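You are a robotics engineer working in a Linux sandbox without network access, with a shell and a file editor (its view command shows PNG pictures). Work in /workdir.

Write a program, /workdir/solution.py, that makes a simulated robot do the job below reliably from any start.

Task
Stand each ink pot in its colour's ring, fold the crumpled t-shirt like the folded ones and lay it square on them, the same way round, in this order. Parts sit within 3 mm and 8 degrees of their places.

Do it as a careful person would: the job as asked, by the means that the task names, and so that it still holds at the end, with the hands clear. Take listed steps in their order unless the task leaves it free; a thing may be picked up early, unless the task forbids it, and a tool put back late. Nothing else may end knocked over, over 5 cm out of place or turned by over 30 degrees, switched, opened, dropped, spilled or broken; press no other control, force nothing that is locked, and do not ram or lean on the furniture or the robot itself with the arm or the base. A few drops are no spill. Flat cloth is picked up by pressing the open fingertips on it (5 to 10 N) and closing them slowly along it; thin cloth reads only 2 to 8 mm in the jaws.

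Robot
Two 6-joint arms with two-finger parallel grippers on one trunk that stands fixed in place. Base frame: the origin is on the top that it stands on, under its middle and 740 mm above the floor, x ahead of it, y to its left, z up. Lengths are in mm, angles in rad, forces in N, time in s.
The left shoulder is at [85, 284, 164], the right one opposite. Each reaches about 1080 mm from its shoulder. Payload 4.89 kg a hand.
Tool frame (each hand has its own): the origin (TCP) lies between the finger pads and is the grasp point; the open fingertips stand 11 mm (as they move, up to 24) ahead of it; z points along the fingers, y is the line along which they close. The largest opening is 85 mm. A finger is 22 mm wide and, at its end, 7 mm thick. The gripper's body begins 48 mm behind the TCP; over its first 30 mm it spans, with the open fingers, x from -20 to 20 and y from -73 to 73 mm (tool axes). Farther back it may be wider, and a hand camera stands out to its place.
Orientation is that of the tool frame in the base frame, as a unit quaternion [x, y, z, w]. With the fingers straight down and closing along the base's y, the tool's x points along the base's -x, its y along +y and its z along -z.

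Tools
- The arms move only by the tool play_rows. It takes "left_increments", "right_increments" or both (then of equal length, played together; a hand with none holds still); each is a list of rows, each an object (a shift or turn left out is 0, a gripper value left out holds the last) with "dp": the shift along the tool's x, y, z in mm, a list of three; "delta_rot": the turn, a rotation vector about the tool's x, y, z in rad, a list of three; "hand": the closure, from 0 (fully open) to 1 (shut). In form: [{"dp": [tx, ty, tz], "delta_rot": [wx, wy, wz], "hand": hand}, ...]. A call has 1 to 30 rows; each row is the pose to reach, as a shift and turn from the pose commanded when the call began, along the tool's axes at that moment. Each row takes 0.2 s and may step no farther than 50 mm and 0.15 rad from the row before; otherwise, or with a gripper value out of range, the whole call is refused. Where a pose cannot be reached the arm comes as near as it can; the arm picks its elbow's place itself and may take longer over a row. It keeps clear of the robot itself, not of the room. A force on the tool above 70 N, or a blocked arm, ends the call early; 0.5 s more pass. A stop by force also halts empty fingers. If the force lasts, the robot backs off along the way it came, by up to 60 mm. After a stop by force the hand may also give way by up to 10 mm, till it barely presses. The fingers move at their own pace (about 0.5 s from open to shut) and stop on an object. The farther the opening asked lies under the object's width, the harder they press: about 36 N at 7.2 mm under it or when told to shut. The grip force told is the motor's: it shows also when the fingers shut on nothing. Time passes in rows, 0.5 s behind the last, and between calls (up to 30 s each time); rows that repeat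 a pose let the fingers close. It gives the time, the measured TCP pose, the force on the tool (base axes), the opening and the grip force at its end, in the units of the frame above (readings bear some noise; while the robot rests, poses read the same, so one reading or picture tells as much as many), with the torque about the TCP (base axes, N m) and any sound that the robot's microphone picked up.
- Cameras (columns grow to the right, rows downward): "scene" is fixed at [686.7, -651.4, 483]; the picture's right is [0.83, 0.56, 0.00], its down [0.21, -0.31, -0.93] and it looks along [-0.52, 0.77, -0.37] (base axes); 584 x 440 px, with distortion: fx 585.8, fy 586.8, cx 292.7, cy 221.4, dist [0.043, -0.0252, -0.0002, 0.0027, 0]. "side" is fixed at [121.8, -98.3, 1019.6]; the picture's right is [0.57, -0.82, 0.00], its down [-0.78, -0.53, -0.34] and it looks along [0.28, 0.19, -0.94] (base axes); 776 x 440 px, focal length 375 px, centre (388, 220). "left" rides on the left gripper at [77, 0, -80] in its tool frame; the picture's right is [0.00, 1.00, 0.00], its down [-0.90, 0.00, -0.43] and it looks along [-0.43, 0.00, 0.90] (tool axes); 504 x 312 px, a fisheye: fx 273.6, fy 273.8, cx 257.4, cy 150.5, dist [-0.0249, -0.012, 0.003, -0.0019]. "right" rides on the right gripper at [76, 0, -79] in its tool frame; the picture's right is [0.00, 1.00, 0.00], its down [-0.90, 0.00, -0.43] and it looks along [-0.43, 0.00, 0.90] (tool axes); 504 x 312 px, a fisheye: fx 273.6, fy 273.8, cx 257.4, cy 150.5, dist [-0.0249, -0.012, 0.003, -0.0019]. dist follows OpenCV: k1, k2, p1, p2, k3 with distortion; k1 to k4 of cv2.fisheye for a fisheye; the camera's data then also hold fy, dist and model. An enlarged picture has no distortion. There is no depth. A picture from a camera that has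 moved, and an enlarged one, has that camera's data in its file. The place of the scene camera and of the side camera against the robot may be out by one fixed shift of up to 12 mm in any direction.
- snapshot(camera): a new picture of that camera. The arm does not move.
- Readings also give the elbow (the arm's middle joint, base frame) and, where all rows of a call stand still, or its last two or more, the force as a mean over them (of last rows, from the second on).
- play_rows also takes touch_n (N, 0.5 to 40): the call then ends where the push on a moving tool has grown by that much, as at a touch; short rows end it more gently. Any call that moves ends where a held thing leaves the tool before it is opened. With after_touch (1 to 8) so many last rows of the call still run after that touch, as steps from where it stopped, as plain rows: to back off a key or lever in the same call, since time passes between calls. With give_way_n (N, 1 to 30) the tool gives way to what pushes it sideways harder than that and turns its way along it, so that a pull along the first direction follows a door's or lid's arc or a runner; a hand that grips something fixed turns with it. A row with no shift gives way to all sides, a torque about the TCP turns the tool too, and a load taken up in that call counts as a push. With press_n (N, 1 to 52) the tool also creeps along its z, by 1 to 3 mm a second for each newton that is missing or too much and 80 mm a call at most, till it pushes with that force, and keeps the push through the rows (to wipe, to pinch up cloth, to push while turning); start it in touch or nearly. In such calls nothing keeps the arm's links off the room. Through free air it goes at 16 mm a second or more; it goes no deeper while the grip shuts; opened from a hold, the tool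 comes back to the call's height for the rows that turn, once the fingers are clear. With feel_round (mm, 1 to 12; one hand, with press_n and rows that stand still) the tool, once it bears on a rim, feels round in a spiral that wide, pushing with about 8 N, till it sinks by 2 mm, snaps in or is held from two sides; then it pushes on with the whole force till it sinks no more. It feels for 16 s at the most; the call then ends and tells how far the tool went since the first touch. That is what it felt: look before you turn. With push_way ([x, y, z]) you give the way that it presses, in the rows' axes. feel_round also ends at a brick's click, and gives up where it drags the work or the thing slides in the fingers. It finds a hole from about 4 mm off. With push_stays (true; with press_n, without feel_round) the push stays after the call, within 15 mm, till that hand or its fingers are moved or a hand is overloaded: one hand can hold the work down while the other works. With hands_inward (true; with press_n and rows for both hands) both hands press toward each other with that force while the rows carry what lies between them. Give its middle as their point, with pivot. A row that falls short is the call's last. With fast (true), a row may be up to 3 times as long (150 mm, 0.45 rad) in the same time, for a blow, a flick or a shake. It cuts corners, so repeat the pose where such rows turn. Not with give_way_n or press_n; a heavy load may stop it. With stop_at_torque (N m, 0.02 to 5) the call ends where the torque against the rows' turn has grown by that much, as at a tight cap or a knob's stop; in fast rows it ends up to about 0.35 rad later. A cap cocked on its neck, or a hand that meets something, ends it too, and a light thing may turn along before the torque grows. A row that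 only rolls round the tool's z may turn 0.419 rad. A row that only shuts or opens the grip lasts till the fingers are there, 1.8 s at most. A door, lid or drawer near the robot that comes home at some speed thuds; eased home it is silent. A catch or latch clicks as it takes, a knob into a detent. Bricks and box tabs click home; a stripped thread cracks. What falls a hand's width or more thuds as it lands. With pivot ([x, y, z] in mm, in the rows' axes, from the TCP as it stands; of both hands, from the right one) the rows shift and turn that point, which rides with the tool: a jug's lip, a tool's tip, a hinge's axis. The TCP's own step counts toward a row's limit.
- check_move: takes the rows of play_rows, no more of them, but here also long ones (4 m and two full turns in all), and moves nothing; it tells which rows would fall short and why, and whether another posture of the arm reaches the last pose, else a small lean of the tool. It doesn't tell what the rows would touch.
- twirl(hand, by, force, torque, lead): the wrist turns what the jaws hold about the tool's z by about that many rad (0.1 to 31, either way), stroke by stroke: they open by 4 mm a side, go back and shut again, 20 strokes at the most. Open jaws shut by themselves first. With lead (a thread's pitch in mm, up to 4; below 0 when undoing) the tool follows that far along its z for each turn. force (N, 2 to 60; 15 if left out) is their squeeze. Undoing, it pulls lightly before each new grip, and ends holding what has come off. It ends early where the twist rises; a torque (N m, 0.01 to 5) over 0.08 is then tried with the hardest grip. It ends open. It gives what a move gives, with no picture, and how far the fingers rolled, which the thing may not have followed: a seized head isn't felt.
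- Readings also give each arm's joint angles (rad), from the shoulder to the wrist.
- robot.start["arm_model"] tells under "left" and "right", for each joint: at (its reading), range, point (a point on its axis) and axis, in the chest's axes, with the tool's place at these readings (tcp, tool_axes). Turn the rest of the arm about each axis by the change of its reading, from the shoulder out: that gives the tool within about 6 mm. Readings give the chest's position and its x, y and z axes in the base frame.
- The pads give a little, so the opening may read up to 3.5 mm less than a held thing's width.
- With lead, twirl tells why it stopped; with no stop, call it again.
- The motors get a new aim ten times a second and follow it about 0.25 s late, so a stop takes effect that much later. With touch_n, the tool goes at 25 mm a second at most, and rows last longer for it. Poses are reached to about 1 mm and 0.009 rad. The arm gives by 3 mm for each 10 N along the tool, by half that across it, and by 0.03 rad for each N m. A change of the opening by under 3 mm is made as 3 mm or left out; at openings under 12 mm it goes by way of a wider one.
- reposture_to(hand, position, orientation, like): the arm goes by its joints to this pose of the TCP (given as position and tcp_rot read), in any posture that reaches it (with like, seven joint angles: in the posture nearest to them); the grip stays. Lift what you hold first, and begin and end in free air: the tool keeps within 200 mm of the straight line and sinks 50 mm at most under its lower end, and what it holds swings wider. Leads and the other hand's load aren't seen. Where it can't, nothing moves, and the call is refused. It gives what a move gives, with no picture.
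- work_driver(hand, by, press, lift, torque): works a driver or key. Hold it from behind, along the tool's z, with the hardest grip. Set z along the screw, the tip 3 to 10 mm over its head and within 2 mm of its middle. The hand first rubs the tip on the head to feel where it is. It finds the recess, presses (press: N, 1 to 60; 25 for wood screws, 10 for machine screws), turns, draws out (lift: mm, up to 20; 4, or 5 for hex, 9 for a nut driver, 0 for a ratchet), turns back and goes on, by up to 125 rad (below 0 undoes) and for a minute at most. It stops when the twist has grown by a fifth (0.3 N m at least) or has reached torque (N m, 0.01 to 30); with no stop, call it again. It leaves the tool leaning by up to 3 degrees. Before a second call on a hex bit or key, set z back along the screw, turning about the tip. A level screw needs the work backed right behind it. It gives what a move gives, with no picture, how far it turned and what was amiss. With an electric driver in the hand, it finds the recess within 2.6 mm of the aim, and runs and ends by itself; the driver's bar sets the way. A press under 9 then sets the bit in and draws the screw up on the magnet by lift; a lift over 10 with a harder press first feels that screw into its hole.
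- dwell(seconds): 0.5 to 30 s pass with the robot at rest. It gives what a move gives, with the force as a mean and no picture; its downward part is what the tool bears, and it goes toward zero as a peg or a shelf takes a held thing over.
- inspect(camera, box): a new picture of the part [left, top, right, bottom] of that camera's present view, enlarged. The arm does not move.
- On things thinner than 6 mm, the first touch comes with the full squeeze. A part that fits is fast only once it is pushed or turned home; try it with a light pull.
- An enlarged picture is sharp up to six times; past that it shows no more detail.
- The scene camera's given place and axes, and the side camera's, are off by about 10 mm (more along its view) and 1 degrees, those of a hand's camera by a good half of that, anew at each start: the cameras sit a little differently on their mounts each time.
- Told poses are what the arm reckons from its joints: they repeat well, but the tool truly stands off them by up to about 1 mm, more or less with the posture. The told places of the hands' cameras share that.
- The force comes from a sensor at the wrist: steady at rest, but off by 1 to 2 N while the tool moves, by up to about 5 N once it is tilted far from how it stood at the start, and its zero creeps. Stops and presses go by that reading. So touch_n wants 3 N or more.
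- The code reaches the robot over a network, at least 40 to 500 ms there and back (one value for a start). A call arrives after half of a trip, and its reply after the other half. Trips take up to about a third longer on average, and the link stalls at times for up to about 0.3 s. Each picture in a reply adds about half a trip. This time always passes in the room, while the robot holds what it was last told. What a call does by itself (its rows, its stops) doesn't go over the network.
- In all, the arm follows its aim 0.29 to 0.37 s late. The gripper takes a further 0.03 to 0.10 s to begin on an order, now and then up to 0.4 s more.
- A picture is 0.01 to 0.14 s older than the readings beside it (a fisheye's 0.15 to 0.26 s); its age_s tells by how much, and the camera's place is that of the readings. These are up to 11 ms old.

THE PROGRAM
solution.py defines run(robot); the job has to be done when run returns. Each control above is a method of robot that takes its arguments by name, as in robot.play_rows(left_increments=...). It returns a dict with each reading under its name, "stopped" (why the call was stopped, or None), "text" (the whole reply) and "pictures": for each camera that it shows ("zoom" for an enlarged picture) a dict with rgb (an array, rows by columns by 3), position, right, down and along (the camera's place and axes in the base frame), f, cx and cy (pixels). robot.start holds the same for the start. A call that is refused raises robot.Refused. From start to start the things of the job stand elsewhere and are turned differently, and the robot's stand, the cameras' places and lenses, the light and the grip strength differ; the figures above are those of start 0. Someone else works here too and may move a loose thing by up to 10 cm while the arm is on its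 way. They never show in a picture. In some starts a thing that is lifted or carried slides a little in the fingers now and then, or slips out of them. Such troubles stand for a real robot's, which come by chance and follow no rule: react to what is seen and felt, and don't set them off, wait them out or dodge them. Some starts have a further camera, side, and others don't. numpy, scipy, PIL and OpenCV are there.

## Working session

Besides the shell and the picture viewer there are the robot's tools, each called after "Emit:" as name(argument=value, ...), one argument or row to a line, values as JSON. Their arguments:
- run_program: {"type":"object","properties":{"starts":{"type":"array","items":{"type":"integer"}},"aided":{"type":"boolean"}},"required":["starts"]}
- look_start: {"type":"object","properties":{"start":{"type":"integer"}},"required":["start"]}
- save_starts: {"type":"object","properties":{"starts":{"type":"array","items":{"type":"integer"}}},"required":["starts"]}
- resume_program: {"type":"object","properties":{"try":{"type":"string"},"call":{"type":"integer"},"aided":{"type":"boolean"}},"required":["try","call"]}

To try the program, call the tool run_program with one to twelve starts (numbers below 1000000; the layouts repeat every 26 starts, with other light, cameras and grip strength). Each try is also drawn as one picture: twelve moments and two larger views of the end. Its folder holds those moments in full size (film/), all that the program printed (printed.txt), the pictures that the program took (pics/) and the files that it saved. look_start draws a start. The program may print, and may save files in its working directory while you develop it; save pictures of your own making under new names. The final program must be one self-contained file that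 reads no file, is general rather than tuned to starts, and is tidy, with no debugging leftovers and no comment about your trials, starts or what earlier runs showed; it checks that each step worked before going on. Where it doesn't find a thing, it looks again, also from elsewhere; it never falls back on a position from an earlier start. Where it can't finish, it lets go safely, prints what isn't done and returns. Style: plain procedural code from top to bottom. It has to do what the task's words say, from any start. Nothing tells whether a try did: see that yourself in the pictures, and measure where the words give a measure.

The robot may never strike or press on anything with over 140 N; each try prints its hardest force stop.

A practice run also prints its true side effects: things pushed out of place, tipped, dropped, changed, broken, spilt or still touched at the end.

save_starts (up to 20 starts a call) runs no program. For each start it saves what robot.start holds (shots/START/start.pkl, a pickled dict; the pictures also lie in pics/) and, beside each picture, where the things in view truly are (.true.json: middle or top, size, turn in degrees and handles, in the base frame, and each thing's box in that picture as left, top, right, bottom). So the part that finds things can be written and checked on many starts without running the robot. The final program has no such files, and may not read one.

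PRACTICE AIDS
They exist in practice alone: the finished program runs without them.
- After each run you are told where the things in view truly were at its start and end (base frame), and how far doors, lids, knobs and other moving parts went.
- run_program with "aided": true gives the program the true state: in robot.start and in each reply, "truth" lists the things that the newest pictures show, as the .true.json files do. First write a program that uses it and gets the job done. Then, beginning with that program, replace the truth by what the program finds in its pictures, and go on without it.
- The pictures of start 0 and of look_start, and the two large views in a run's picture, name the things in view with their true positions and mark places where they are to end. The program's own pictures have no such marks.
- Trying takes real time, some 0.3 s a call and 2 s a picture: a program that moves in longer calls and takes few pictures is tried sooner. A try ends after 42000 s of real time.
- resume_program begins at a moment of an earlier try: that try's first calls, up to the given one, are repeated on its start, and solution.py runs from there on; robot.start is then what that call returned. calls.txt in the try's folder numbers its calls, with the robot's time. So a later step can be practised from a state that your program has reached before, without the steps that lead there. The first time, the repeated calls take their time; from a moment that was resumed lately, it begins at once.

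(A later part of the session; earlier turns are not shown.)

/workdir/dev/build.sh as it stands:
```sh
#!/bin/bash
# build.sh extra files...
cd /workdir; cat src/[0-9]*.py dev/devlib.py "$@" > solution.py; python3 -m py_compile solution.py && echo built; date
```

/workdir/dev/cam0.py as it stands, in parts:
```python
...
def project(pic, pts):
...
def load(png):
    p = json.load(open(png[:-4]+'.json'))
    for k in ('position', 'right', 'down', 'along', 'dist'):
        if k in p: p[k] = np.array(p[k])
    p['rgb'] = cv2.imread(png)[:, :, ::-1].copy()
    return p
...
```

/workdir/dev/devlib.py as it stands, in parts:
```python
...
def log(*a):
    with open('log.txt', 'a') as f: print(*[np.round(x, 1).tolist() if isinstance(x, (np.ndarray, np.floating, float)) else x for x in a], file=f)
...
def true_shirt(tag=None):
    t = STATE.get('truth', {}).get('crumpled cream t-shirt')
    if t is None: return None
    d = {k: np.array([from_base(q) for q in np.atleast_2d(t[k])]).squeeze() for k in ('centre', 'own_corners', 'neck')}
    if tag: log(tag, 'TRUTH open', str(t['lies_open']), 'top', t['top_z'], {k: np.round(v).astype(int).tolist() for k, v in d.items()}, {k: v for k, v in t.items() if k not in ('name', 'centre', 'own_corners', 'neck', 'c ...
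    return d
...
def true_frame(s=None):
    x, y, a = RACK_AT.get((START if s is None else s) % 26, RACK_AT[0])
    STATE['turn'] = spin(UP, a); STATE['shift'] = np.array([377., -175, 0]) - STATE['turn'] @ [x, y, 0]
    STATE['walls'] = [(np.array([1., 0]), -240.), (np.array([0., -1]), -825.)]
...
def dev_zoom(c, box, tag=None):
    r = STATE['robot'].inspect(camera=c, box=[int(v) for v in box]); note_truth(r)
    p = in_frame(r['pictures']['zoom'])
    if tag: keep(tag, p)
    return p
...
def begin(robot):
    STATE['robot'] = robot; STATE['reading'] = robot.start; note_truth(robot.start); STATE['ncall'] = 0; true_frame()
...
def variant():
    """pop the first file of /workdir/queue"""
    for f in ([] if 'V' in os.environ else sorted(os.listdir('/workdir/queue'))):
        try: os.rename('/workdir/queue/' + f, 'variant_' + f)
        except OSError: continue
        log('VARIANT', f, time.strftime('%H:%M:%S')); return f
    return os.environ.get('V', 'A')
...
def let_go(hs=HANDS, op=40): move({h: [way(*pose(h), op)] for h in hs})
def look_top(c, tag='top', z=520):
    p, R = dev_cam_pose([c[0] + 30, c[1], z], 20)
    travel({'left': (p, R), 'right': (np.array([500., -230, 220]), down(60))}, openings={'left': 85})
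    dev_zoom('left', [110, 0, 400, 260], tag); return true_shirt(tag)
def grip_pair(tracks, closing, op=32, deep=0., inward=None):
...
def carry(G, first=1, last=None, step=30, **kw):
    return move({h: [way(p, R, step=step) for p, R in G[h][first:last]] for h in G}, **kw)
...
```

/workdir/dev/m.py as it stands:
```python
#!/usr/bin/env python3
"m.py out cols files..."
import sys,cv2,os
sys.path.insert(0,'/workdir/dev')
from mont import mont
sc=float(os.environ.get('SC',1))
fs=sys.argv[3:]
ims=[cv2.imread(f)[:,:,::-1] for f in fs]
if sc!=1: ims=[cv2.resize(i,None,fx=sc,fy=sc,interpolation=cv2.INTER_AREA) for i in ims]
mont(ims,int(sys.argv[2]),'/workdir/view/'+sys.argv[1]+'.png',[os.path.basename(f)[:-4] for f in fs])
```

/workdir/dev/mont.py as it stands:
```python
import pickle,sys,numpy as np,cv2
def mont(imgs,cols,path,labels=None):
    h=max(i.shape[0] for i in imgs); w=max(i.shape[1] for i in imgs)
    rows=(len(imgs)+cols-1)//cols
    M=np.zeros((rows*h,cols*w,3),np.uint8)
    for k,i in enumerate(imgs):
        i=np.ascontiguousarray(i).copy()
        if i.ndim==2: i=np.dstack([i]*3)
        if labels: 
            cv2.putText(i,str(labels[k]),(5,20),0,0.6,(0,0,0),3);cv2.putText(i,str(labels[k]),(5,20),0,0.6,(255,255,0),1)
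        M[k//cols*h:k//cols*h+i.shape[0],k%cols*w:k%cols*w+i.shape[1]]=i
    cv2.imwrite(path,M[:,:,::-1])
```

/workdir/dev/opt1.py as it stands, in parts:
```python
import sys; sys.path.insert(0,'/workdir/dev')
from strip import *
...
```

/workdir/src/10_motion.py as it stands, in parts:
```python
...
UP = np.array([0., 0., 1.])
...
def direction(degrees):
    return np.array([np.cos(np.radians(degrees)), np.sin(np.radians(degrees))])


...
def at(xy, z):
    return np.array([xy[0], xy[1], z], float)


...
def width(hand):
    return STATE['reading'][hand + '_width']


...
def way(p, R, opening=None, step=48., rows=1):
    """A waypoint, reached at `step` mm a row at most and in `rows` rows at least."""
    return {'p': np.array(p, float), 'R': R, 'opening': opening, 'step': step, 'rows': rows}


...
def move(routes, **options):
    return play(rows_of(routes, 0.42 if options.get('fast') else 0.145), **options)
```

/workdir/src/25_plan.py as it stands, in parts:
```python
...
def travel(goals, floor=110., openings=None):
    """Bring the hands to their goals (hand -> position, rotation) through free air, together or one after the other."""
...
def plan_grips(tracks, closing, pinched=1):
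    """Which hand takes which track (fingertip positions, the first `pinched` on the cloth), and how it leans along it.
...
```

View /workdir/view/a.png

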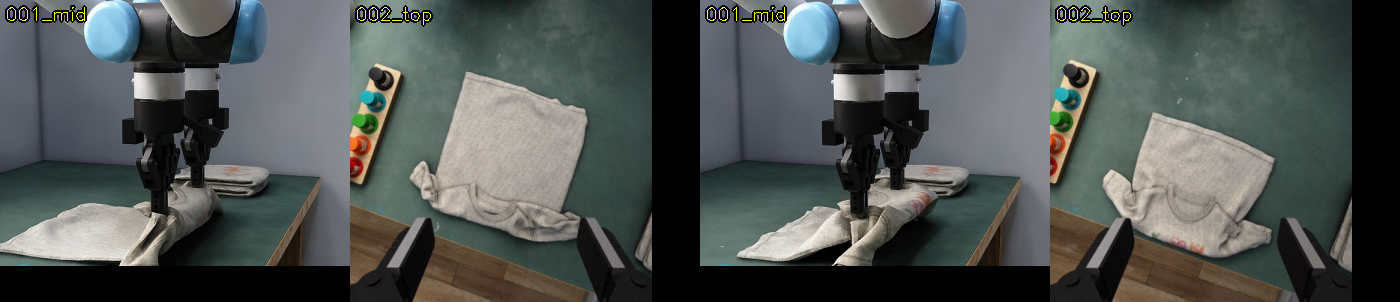

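```bash
cd /workdir; cat > dev/o.py <<'EOF'
#!/usr/bin/env python3
"o.py x0 x1 y0 y1 res z cols files...: top-down views with a 50 mm grid"
import sys,os; sys.path.insert(0,'/workdir/dev')
import numpy as np,cv2
from cam0 import load,project; from mont import mont
x0,x1,y0,y1,res,z,cols=map(float,sys.argv[1:8]); ims=[];labs=[]
for f in sys.argv[8:]:
    p=load(f)
    X,Y=np.meshgrid(np.arange(x0,x1,res),np.arange(y0,y1,res),indexing='ij')
    uv=project(p,np.dstack([X,Y,X*0+z])).astype(np.float32)
    im=cv2.remap(p['rgb'],uv[...,0],uv[...,1],cv2.INTER_LINEAR)
    for x in range(int(np.ceil(x0/50))*50,int(x1),50):
        for y in range(int(np.ceil(y0/50))*50,int(y1),50): cv2.circle(im,(int((y-y0)/res),int((x-x0)/res)),2 if x%100==0 and y%100==0 else 1,(255,0,255),-1)
        if x%100==0: cv2.putText(im,str(x),(2,int((x-x0)/res)+4),0,.35,(255,255,0))
    for y in range(int(np.ceil(y0/100))*100,int(y1),100): cv2.putText(im,str(y),(int((y-y0)/res)-10,im.shape[0]-4),0,.35,(255,255,0))
    ims.append(im);labs.append(f.split('/')[1][:12]+' '+os.path.basename(f)[:3])
mont(ims,int(cols),'/workdir/view/a.png',labs)
EOF
python3 dev/o.py 270 460 -80 400 0.5 6 1 runs/007_start1/my/017_top.png runs/020_start1/my/002_top.png
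```

```text
(no output)
```

View /workdir/view/a.png

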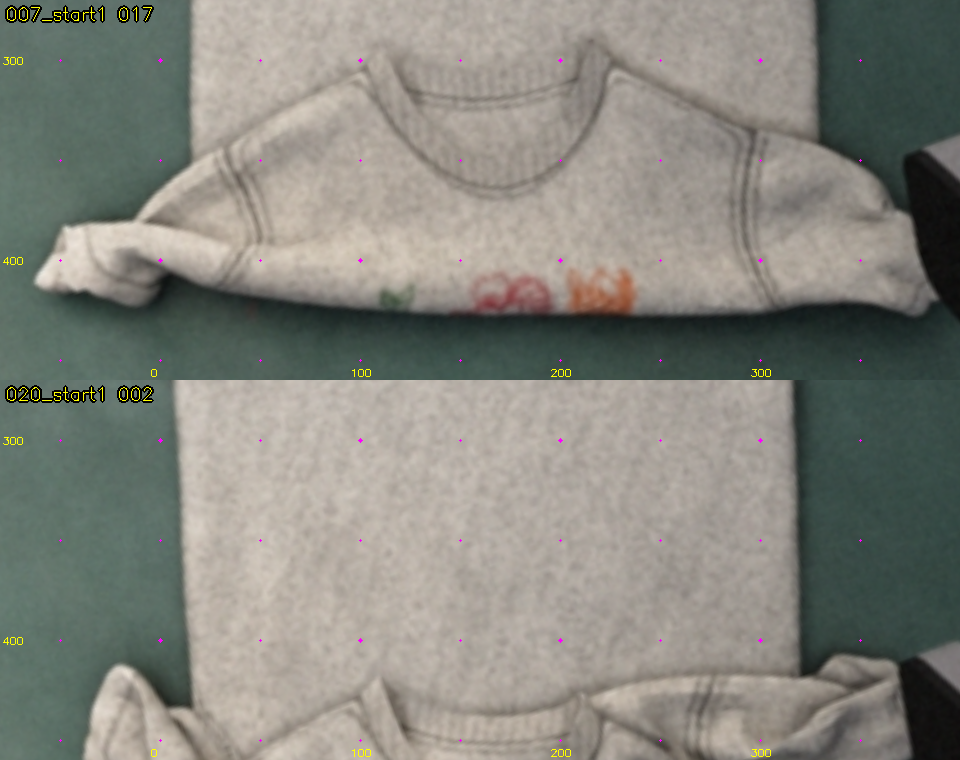

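```bash
cd /workdir; cat > dev/x3.py <<'EOF'
def chain(robot):
    begin(robot); true_frame(1); v = variant()
    _, mode, half, op, z0 = v.split('_'); half, op, z0 = map(float, (half, op, z0))
    tracks = []
    for s in (1, -1):
        edge = np.interp(half, [62, 82, 100, 125, 150], [308, 317, 325, 337, 345] if s > 0 else [310, 321, 333, 347, 368])
        x = edge + (op / 2 + 9 if mode == 'x' else 11); y = 162 + s * half; end = 575 - (x - 308) + 6 - (op / 2 if mode == 'x' else 12)
        tracks.append([[x, y, z0], [x + 8, y, 45], [430, y + s * 2, 100], [end - 25, y + s * 2, 55], [end, y + s * 2, 12]])
    cost, G = plan_grips(np.array(tracks, float), [0, 0] if mode == 'x' else [68, -62])
    travel({h: (G[h][0][0] + 50 * UP, G[h][0][1]) for h in G}, 90, {h: op for h in G})
    S = {h: G[h][0] for h in G}
    move({h: [way(p + 10 * UP, R, op, step=40), way(p - 1.5 * UP, R, step=6), way(p, R, 0)] for h, (p, R) in S.items()})
    if min(width(h) for h in G) < 1: return
    carry(G, 1)
    let_go()
    look_top((350, 170))
def run(robot):
    try: chain(robot)
    except GiveUp as e: log('GAVE UP', str(e))
EOF
dev/build.sh dev/x3.py; rm -f queue/*; touch queue/a_x_100_30_5 queue/b_y_100_36_5
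```

```text
built
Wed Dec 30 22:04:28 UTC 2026
```

Emit:
resume_program(
  try="007_start1",
  call=55,
  aided=true,
)

```text
start 1: the program ran to its end; ended at 103 s after 2 calls; force stops 0; side effects: stamped tee is still touched; picture: runs/022_start1/film.png
truly, at the start (base frame, mm): red ink pot middle [381.0, 58.0, 25.0], turned 75.0 degrees; orange ink pot middle [442.0, -134.0, 25.0], turned -171.0 degrees; green ink pot middle [552.0, 36.0, 25.0], turned 86.0 degrees; teal ink pot middle [452.0, 34.0, 25.0], turned 47.0 degrees; black ink pot middle [499.0, -10.0, 25.0], turned 166.0 degrees; crumpled cream t-shirt middle [588.0, 244.0, 21.0], its own corners (two of the hem, then the upper outer ends) [[618.0, 215.0, 3.0], [639.0, 226.0, 2.0], [631.0, 330.0, 1.0], [629.0, 113.0, 2.0]], the middle of its top edge [561.0, 202.0, 1.0], 29% lying open; folded cream t-shirt middle [832.0, 532.0, 31.0], turned 46.0 degrees; folded cream t-shirt middle [822.0, 537.0, 10.0], turned 44.0 degrees
truly, at the end (base frame, mm): red ink pot middle [362.0, -113.0, 30.0], turned 74.0 degrees; orange ink pot middle [324.0, -74.0, 30.0], turned -171.0 degrees; green ink pot middle [285.0, -36.0, 30.0], turned 41.0 degrees; teal ink pot middle [247.0, 2.0, 30.0], turned 47.0 degrees; black ink pot middle [209.0, 41.0, 30.0], turned 163.0 degrees; crumpled cream t-shirt middle [494.0, 239.0, 8.0], its own corners (two of the hem, then the upper outer ends) [[254.0, 261.0, 4.0], [466.0, 454.0, 2.0], [694.0, 338.0, 7.0], [397.0, 14.0, 4.0]], the middle of its top edge [477.0, 251.0, 7.0], 63% lying open; ink pot rack middle [285.0, -36.0, 10.0], turned 45.0 degrees; folded cream t-shirt middle [822.0, 537.0, 10.0], turned 44.0 degrees; folded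 cream t-shirt middle [832.0, 532.0, 31.0], turned 46.0 degrees
```

Emit:
resume_program(
  try="007_start1",
  call=55,
  aided=true,
)

```text
start 1: the program ran to its end; ended at 111 s after 6 calls; force stops 0; side effects: none; picture: runs/023_start1/film.png
truly, at the start (base frame, mm): red ink pot middle [381.0, 58.0, 25.0], turned 75.0 degrees; orange ink pot middle [442.0, -134.0, 25.0], turned -171.0 degrees; green ink pot middle [552.0, 36.0, 25.0], turned 86.0 degrees; teal ink pot middle [452.0, 34.0, 25.0], turned 47.0 degrees; black ink pot middle [499.0, -10.0, 25.0], turned 166.0 degrees; crumpled cream t-shirt middle [588.0, 244.0, 21.0], its own corners (two of the hem, then the upper outer ends) [[618.0, 215.0, 3.0], [639.0, 226.0, 2.0], [631.0, 330.0, 1.0], [629.0, 113.0, 2.0]], the middle of its top edge [561.0, 202.0, 1.0], 29% lying open; folded cream t-shirt middle [832.0, 532.0, 31.0], turned 46.0 degrees; folded cream t-shirt middle [822.0, 537.0, 10.0], turned 44.0 degrees
truly, at the end (base frame, mm): red ink pot middle [362.0, -113.0, 30.0], turned 74.0 degrees; orange ink pot middle [324.0, -74.0, 30.0], turned -171.0 degrees; green ink pot middle [285.0, -36.0, 30.0], turned 41.0 degrees; teal ink pot middle [247.0, 2.0, 30.0], turned 47.0 degrees; black ink pot middle [209.0, 41.0, 30.0], turned 163.0 degrees; crumpled cream t-shirt middle [569.0, 116.0, 9.0], its own corners (two of the hem, then the upper outer ends) [[368.0, 1.0, 3.0], [445.0, 302.0, 13.0], [710.0, 271.0, 18.0], [461.0, 30.0, 10.0]], the middle of its top edge [609.0, 103.0, 20.0], 59% lying open; ink pot rack middle [285.0, -36.0, 10.0], turned 45.0 degrees
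```

```bash
cd /workdir; cat runs/02[23]*/log.txt | cut -c1-200; python3 dev/o.py 120 620 -110 430 1 5 2 runs/02[23]*/my/*top.png
```

```text
VARIANT a_x_100_30_5 22:04:59
   travel room 25.7
  #1 t=100.9 real=8 rows=10  l:[350, 260, 79] err=2.3 F=[0.1, -0.6, -0.1] w=30.4 g=0.1 r:[358, 59, 79] err=1.3 F=[-0.1, -0.7, 0.1] w=30.4 g=0.0  
  #2 t=103.1 real=54 rows=4  l:[349, 263, 29] err=1.1 F=[0.6, -0.7, 1.4] w=2.8 g=31.1 r:[357, 59, 30] err=0.6 F=[-0.1, -0.2, 1.6] w=0.0 g=24.8  
VARIANT b_y_100_36_5 22:07:43
   travel room 46.4
  #1 t=100.7 real=8 rows=9  l:[337, 261, 78] err=1.7 F=[0.0, -0.4, 0.0] w=36.4 g=0.1 r:[345, 62, 78] err=1.5 F=[-0.1, -0.2, 0.9] w=36.4 g=0.0  
  #2 t=103.1 real=57 rows=4  l:[337, 262, 30] err=1.4 F=[-0.1, -1.3, 0.5] w=2.8 g=5.7 r:[345, 63, 30] err=1.3 F=[0.3, 0.6, 3.1] w=4.0 g=30.6  
  #3 t=106.2 real=156 rows=12  l:[540, 263, 36] err=1.1 F=[-0.2, -1.3, 0.8] w=2.8 g=6.0 r:[533, 60, 37] err=1.0 F=[-1.8, 1.3, 5.1] w=4.0 g=31.1  
  #4 t=108.0 real=209 rows=1  l:[540, 265, 36] err=1.5 F=[0.4, -0.8, 0.2] w=39.6 g=0.0 r:[533, 60, 37] err=0.5 F=[-0.4, -0.1, 1.2] w=40.0 g=0.1  
   travel room 63.9
  #5 t=110.8 real=231 rows=9  l:[413, 181, 415] err=1.5 F=[-0.6, -0.4, 0.6] w=85.2 g=0.0 r:[500, -231, 219] err=1.3 F=[0.4, -0.1, 0.2] w=40.0 g=0.0  
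top TRUTH open 0.59 top 39.0 {'centre': [470, 133, 9], 'own_corners': [[410, -90, 3], [251, 177, 13], [460, 343, 18], [455, -4, 10]], 'neck': [508, 152, 20]} {}
```

View /workdir/view/a.png

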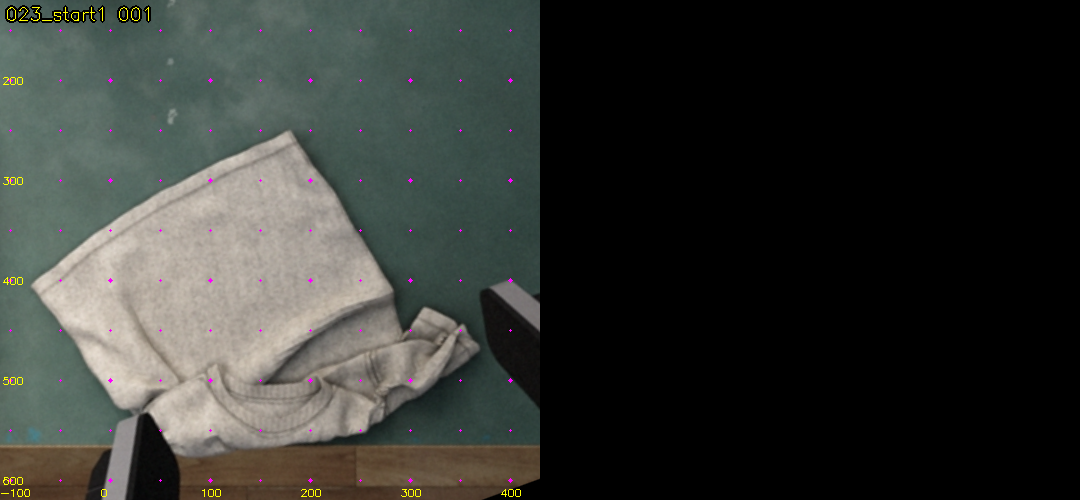

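```bash
cd /workdir
cat > dev/x3.py <<'EOF'
def chain(robot):
    begin(robot); true_frame(1); v = variant()
    hems = {1: np.array([159., 299]), -1: np.array([145., 13])}
    lift = [(165, 60), (165, 200), (180, 330), (220, 450)] if v[0] == 'a' else [(200, 100), (330, 300), (420, 450)]
    lay = [(400, 455), (590, 440), (600, 425), (520, 385), (330, 195), (135, 14)]
    tracks = [[at(hems[s] + [15, -s * 27], 1)] + [[x, 156 + s * 112, z] for x, z in lift + lay] for s in (1, -1)]
    G = grip_pair(tracks, [90, 90], 36)
    n = 1 + len(lift) + 2
    carry(G, 1, n, 45)
    dev_zoom('scene', [120, 0, 584, 330], 'mid'); true_shirt('mid')
    carry(G, n, None, 45)
    let_go()
    look_top((350, 170))
def run(robot):
    try: chain(robot)
    except GiveUp as e: log('GAVE UP', str(e))
EOF
dev/build.sh dev/x3.py; rm -f queue/*; touch queue/a; cat runs/012*/log.txt | cut -c1-200
```

```text
built
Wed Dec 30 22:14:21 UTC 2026
VARIANT G 14:22:12
  #1 t=102.6 real=40 rows=16  l:[174, 271, 27] err=2.6 F=[1.7, -1.6, 9.3] w=8.4 g=4.3 r:[163, 44, 27] err=2.8 F=[-0.3, 0.3, 6.1] w=3.2 g=10.0  
  #2 t=106.1 real=93 rows=13  l:[402, 274, 490] err=4.9 F=[0.1, -2.0, -0.2] w=3.2 g=26.3 r:[400, 42, 491] err=3.2 F=[-0.1, 1.1, 0.0] w=3.2 g=10.0  
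mid TRUTH open 0.16 top 478.0 {'centre': [417, 181, 278], 'own_corners': [[381, 32, 457], [378, 280, 447], [396, 339, 167], [388, 28, 135]], 'neck': [432, 194, 88]} {}
  #4 t=108.8 real=133 rows=9 {'fast': True} l:[136, 271, 34] err=0.8 F=[0.7, -1.7, -0.3] w=3.2 g=26.6 r:[135, 42, 34] err=0.6 F=[0.8, 1.1, 0.0] w=3.2 g=10.3  
  #5 t=109.9 real=143 rows=1  l:[136, 272, 34] err=0.2 F=[0.2, -0.5, -0.4] w=40.0 g=0.0 r:[135, 42, 35] err=0.2 F=[0.4, -0.1, 0.2] w=40.4 g=0.0  
  #6 t=113.2 real=155 rows=13  l:[392, 180, 414] err=2.5 F=[-0.6, -0.5, 0.2] w=85.2 g=0.3 r:[500, -251, 299] err=1.4 F=[-0.4, 0.1, -0.5] w=40.4 g=0.1  
top TRUTH open 0.86 top 34.0 {'centre': [338, 175, 6], 'own_corners': [[116, 19, 2], [125, 298, 2], [473, 341, 7], [468, -49, 8]], 'neck': [518, 189, 12]} {}
```

Emit:
resume_program(
  try="007_start1",
  call=55,
  aided=true,
)

```text
start 1: the program ran to its end; ended at 119 s after 8 calls; force stops 0; side effects: none; picture: runs/024_start1/film.png
truly, at the start (base frame, mm): red ink pot middle [381.0, 58.0, 25.0], turned 75.0 degrees; orange ink pot middle [442.0, -134.0, 25.0], turned -171.0 degrees; green ink pot middle [552.0, 36.0, 25.0], turned 86.0 degrees; teal ink pot middle [452.0, 34.0, 25.0], turned 47.0 degrees; black ink pot middle [499.0, -10.0, 25.0], turned 166.0 degrees; crumpled cream t-shirt middle [588.0, 244.0, 21.0], its own corners (two of the hem, then the upper outer ends) [[618.0, 215.0, 3.0], [639.0, 226.0, 2.0], [631.0, 330.0, 1.0], [629.0, 113.0, 2.0]], the middle of its top edge [561.0, 202.0, 1.0], 29% lying open; folded cream t-shirt middle [832.0, 532.0, 31.0], turned 46.0 degrees; folded cream t-shirt middle [822.0, 537.0, 10.0], turned 44.0 degrees
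truly, at the end (base frame, mm): red ink pot middle [362.0, -113.0, 30.0], turned 74.0 degrees; orange ink pot middle [324.0, -74.0, 30.0], turned -171.0 degrees; green ink pot middle [285.0, -36.0, 30.0], turned 41.0 degrees; teal ink pot middle [247.0, 2.0, 30.0], turned 47.0 degrees; black ink pot middle [209.0, 41.0, 30.0], turned 163.0 degrees; crumpled cream t-shirt middle [505.0, 240.0, 5.0], its own corners (two of the hem, then the upper outer ends) [[238.0, 283.0, 3.0], [430.0, 478.0, 2.0], [668.0, 286.0, 7.0], [452.0, 76.0, 1.0]], the middle of its top edge [653.0, 105.0, 2.0], 89% lying open; ink pot rack middle [285.0, -36.0, 10.0], turned 45.0 degrees
```

```bash
cd /workdir; cat runs/024*/log.txt | cut -c1-200; python3 dev/o.py 100 620 -110 430 1 5 1 runs/024*/my/*top.png; cp view/a.png view/b.png; python3 dev/m.py a 2 view/b.png runs/024*/my/*mid.png
```

```text
VARIANT a 22:14:42
plan 5.5 {'left': [[174, 272, 25, 0, 0], [135, 268, 38, 0, 0]], 'right': [[160, 40, 25, 0, 0], [140, 44, 40, -12, 0]]}
   travel room 35.8
  #1 t=102.5 real=12 rows=17  l:[175, 271, 74] err=1.8 F=[0.2, -0.4, 0.1] w=36.4 g=0.1 r:[161, 41, 74] err=1.8 F=[0.2, -0.2, 0.7] w=36.4 g=0.0  
  #2 t=104.7 real=58 rows=4  l:[174, 272, 28] err=1.3 F=[0.1, -2.3, 4.0] w=3.2 g=24.2 r:[160, 41, 27] err=1.3 F=[-0.3, 1.8, 3.2] w=4.8 g=4.5  
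  #3 t=109.8 real=168 rows=22  l:[586, 268, 463] err=2.7 F=[0.5, -1.2, -1.1] w=3.2 g=23.8 r:[592, 43, 462] err=3.3 F=[-0.1, 0.5, 0.1] w=4.8 g=3.4  
mid TRUTH open 0.23 top 456.0 {'centre': [630, 176, 253], 'own_corners': [[575, 34, 429], [571, 283, 421], [665, 331, 151], [615, 27, 107]], 'neck': [672, 198, 65]} {}
  #5 t=113.6 real=241 rows=15  l:[133, 267, 40] err=2.4 F=[0.3, -1.1, 0.4] w=3.2 g=23.6 r:[140, 43, 39] err=0.9 F=[0.2, 0.2, 0.2] w=4.8 g=3.5  
  #6 t=114.8 real=256 rows=1  l:[134, 267, 40] err=0.1 F=[0.4, -0.6, 0.2] w=40.0 g=0.1 r:[140, 43, 39] err=0.1 F=[0.2, -0.1, 0.3] w=40.4 g=0.0  
   travel room 33.4
  #7 t=119.0 real=268 rows=17  l:[414, 182, 413] err=2.0 F=[-0.5, -0.5, 0.7] w=85.2 g=0.1 r:[501, -229, 222] err=2.0 F=[-0.5, 0.2, -0.2] w=40.8 g=0.1  
top TRUTH open 0.89 top 33.0 {'centre': [337, 176, 5], 'own_corners': [[118, 17, 3], [116, 291, 2], [420, 324, 7], [416, 22, 1]], 'neck': [538, 185, 2]} {}
```

View /workdir/view/a.png

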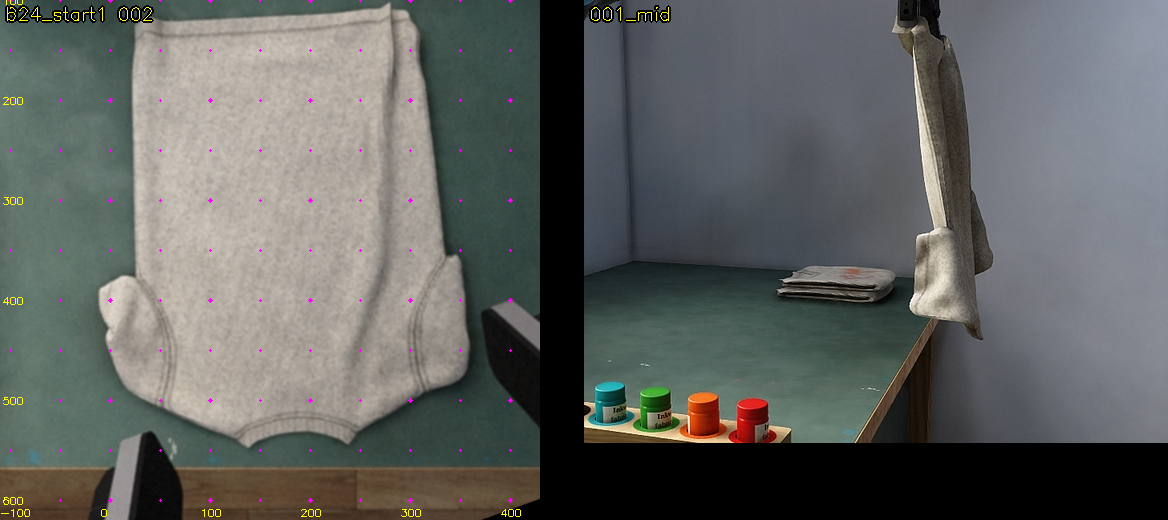

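```bash
cd /workdir
ls runs/006_start0/my runs/005_start2/my runs/019_start27/my| grep png | tr '\n' ' '; SC=0.55 python3 dev/m.py a 4 $(ls runs/006_*/my/*heap*.png runs/005_*/my/*heap*.png runs/019_*/my/*heap*.png 2>/dev/null | head -20)
```

```text
001_heap.png 002_hang0.png 003_hang1.png 004_hang1.png 005_laid.png 006_top.png 007_top.png 008_end.png 001_pot.png 002_held.png 003_put.png 004_pot.png 005_held.png 006_put.png 007_pot.png 008_held.png 009_put.png 010_pot.png 011_held.png 012_put.png 013_pot.png 014_held.png 015_put.png 016_heap.png 017_top.png 018_mid.png 019_top.png ls: cannot access 'runs/005_start2/my': No such file or directory
```

View /workdir/view/a.png

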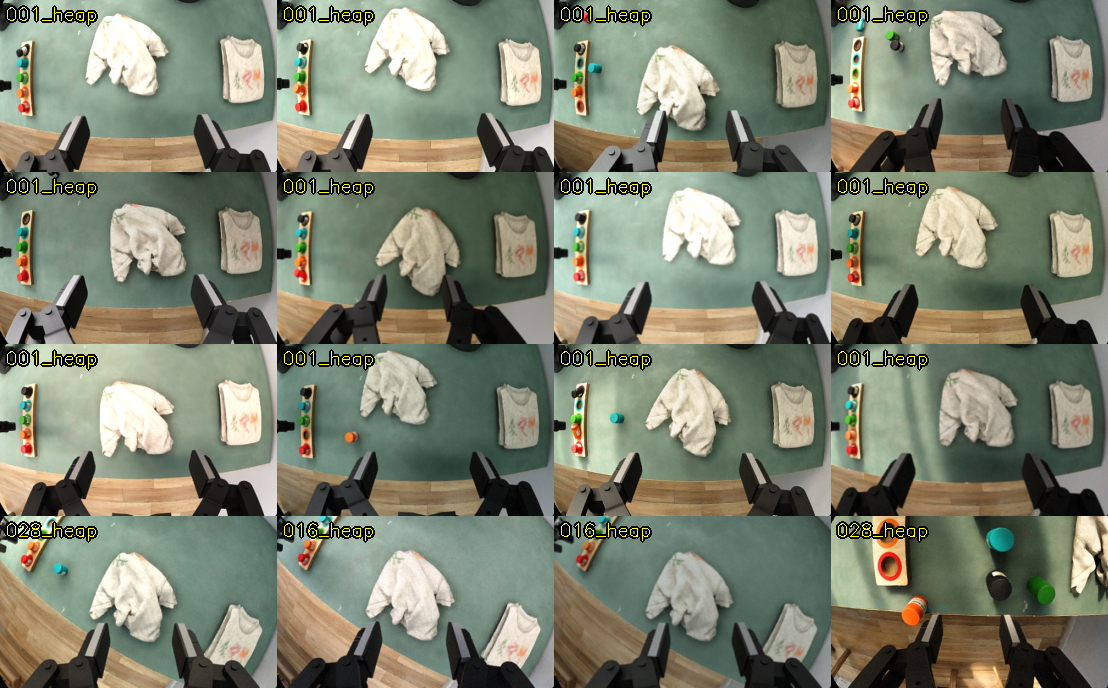

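```bash
cd /workdir; cat > src/30_see.py <<'EOF'

# ---------------------------------------------------------------- pictures

def project(picture, points):
    """Pixels (column, row) at which these points show."""
    d = np.asarray(points, float) - picture['position']
    x, y, z = d @ picture['right'], d @ picture['down'], d @ picture['along']
    if picture.get('model') == 'fisheye':
        k, r = picture['dist'], np.hypot(x, y) + 1e-9
        t = np.minimum(np.arctan2(r, z), 1.35)
        scale = t * (1 + k[0] * t ** 2 + k[1] * t ** 4 + k[2] * t ** 6 + k[3] * t ** 8) / r
    else:
        scale = 1 / np.maximum(z, 1.)
    return np.stack([picture['cx'] + picture['f'] * x * scale, picture['cy'] + picture.get('fy', picture['f']) * y * scale], -1)


def rays(picture, pixels):
    pixels = np.asarray(pixels, float)
    x = (pixels[..., 0] - picture['cx']) / picture['f']
    y = (pixels[..., 1] - picture['cy']) / picture.get('fy', picture['f'])
    z = np.ones_like(x)
    if picture.get('model') == 'fisheye':
        k, r = picture['dist'], np.hypot(x, y) + 1e-9
        t = r
        for _ in range(8):
            t = r / (1 + k[0] * t ** 2 + k[1] * t ** 4 + k[2] * t ** 6 + k[3] * t ** 8)
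        x, y, z = x * np.sin(t) / r, y * np.sin(t) / r, np.cos(t)
    d = x[..., None] * picture['right'] + y[..., None] * picture['down'] + z[..., None] * picture['along']
    return d / np.linalg.norm(d, axis=-1, keepdims=True)


def on_plane(picture, pixels, z):
    d = rays(picture, pixels)
    return picture['position'] + d * (z - picture['position'][2]) / np.minimum(d[..., 2:], -1e-3)


def frame(origin, angle):
    """A flat frame: u runs along the heading `angle`, v to its left."""
    return np.r_[np.asarray(origin, float)[:2], angle]


def place(F, u, v, z=0.):
    u, v, z = np.broadcast_arrays(u, v, z)
    c, s = direction(F[2])
    return np.stack([F[0] + c * u - s * v, F[1] + s * u + c * v, z], -1).astype(float)


def local(F, points):
    c, s = direction(F[2])
    return (np.asarray(points, float)[..., :2] - F[:2]) @ np.array([[c, -s], [s, c]])


def plan_view(picture, F, us, vs, z):
    """The picture laid onto the level z (rows along u, columns along v), and where it holds anything."""
    pixels = project(picture, place(F, us[:, None], vs[None], z)).astype(np.float32)
    rgb = cv2.remap(picture['rgb'], pixels[..., 0], pixels[..., 1], cv2.INTER_LINEAR).astype(np.float32)
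    clear = picture.get('clear', np.ones(picture['rgb'].shape[:2], np.uint8))
    return rgb, cv2.remap(clear, pixels[..., 0], pixels[..., 1], cv2.INTER_NEAREST) > 0


def tints(rgb, blur=1.):
    """Log ratios of red and of blue to green, and the log brightness."""
    logs = np.log(cv2.GaussianBlur(np.asarray(rgb, np.float32), (0, 0), blur) + 6)
    return np.dstack([logs[..., 0] - logs[..., 1], logs[..., 2] - logs[..., 1]]), logs.mean(2)


def commonest(tint):
    counts, a, b = np.histogram2d(tint[:, 0], tint[:, 1], 100, [[-1, 1], [-1, 1]])
    i, j = np.unravel_index(ndimage.gaussian_filter(counts, 1.5).argmax(), counts.shape)
    return np.array([a[i], b[j]]) + 0.01


def disc(radius):
    return cv2.getStructuringElement(cv2.MORPH_ELLIPSE, (2 * int(radius) + 1,) * 2)


def opened(mask, radius):
    return cv2.morphologyEx(mask.astype(np.uint8), cv2.MORPH_OPEN, disc(radius)) > 0


def closed(mask, radius):
    return cv2.morphologyEx(mask.astype(np.uint8), cv2.MORPH_CLOSE, disc(radius)) > 0


def cloth_mask(rgb, seen, step):
    """Pale cloth on the green top. step: mm a pixel."""
    tint, light = tints(rgb, max(1.2 / step, 0.6))
    green = seen & (tint[..., 0] < -0.12) & (light > 3)
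    table = commonest(tint[green])
    pale = seen & (np.linalg.norm(tint - table, axis=2) > 0.14) & (np.abs(tint - [0.04, -0.07]).max(2) < 0.16)
    pale &= light > np.median(light[green]) - 0.1
    if not pale.any():
        return pale
    cloth = np.median(tint[pale], 0)
    along = (tint - table) @ (cloth - table) / np.sum((cloth - table) ** 2)
    floor = np.median(light[green])
    bright = np.clip((light - floor) / max(np.median(light[pale]) - floor, 0.3), -1, 1)
    mask = seen & (0.75 * along + 0.25 * bright > 0.6) & (np.linalg.norm(tint - cloth, axis=2) < 0.2) & (light > floor - 0.6)
    return opened(ndimage.binary_fill_holes(closed(opened(mask, 2 / step), 4 / step)), 4 / step)
EOF
cat > dev/t_mask.py <<'EOF'
import sys,glob; sys.path.insert(0,'/workdir/dev')
from cam0 import load; from mont import mont
exec(''.join(open(f).read() for f in sorted(glob.glob('/workdir/src/[0-9]*.py'))))
ims=[];labs=[]
for f in sys.argv[1:]:
    p=load(f); h,w=p['rgb'].shape[:2]; p['clear']=np.ones((h,w),np.uint8)
    us,vs=np.arange(80,620,2.),np.arange(-130,430,2.)
    rgb,seen=plan_view(p,frame([0,0],0),us,vs,5)
    m=cloth_mask(rgb,seen,2.)
    im=rgb.astype(np.uint8).copy(); cs,_=cv2.findContours(m.astype(np.uint8),cv2.RETR_LIST,cv2.CHAIN_APPROX_NONE); cv2.drawContours(im,cs,-1,(255,0,0),1)
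    ims.append(im);labs.append(f.split('/')[1][:12])
mont(ims,5,'/workdir/view/a.png',labs)
EOF
python3 dev/t_mask.py $(ls runs/006_*/my/006_top.png | head -8) runs/019_start{27,53,105}/my/*top.png runs/024*/my/*top.png runs/012*/my/*top.png
```

```text
(no output)
```

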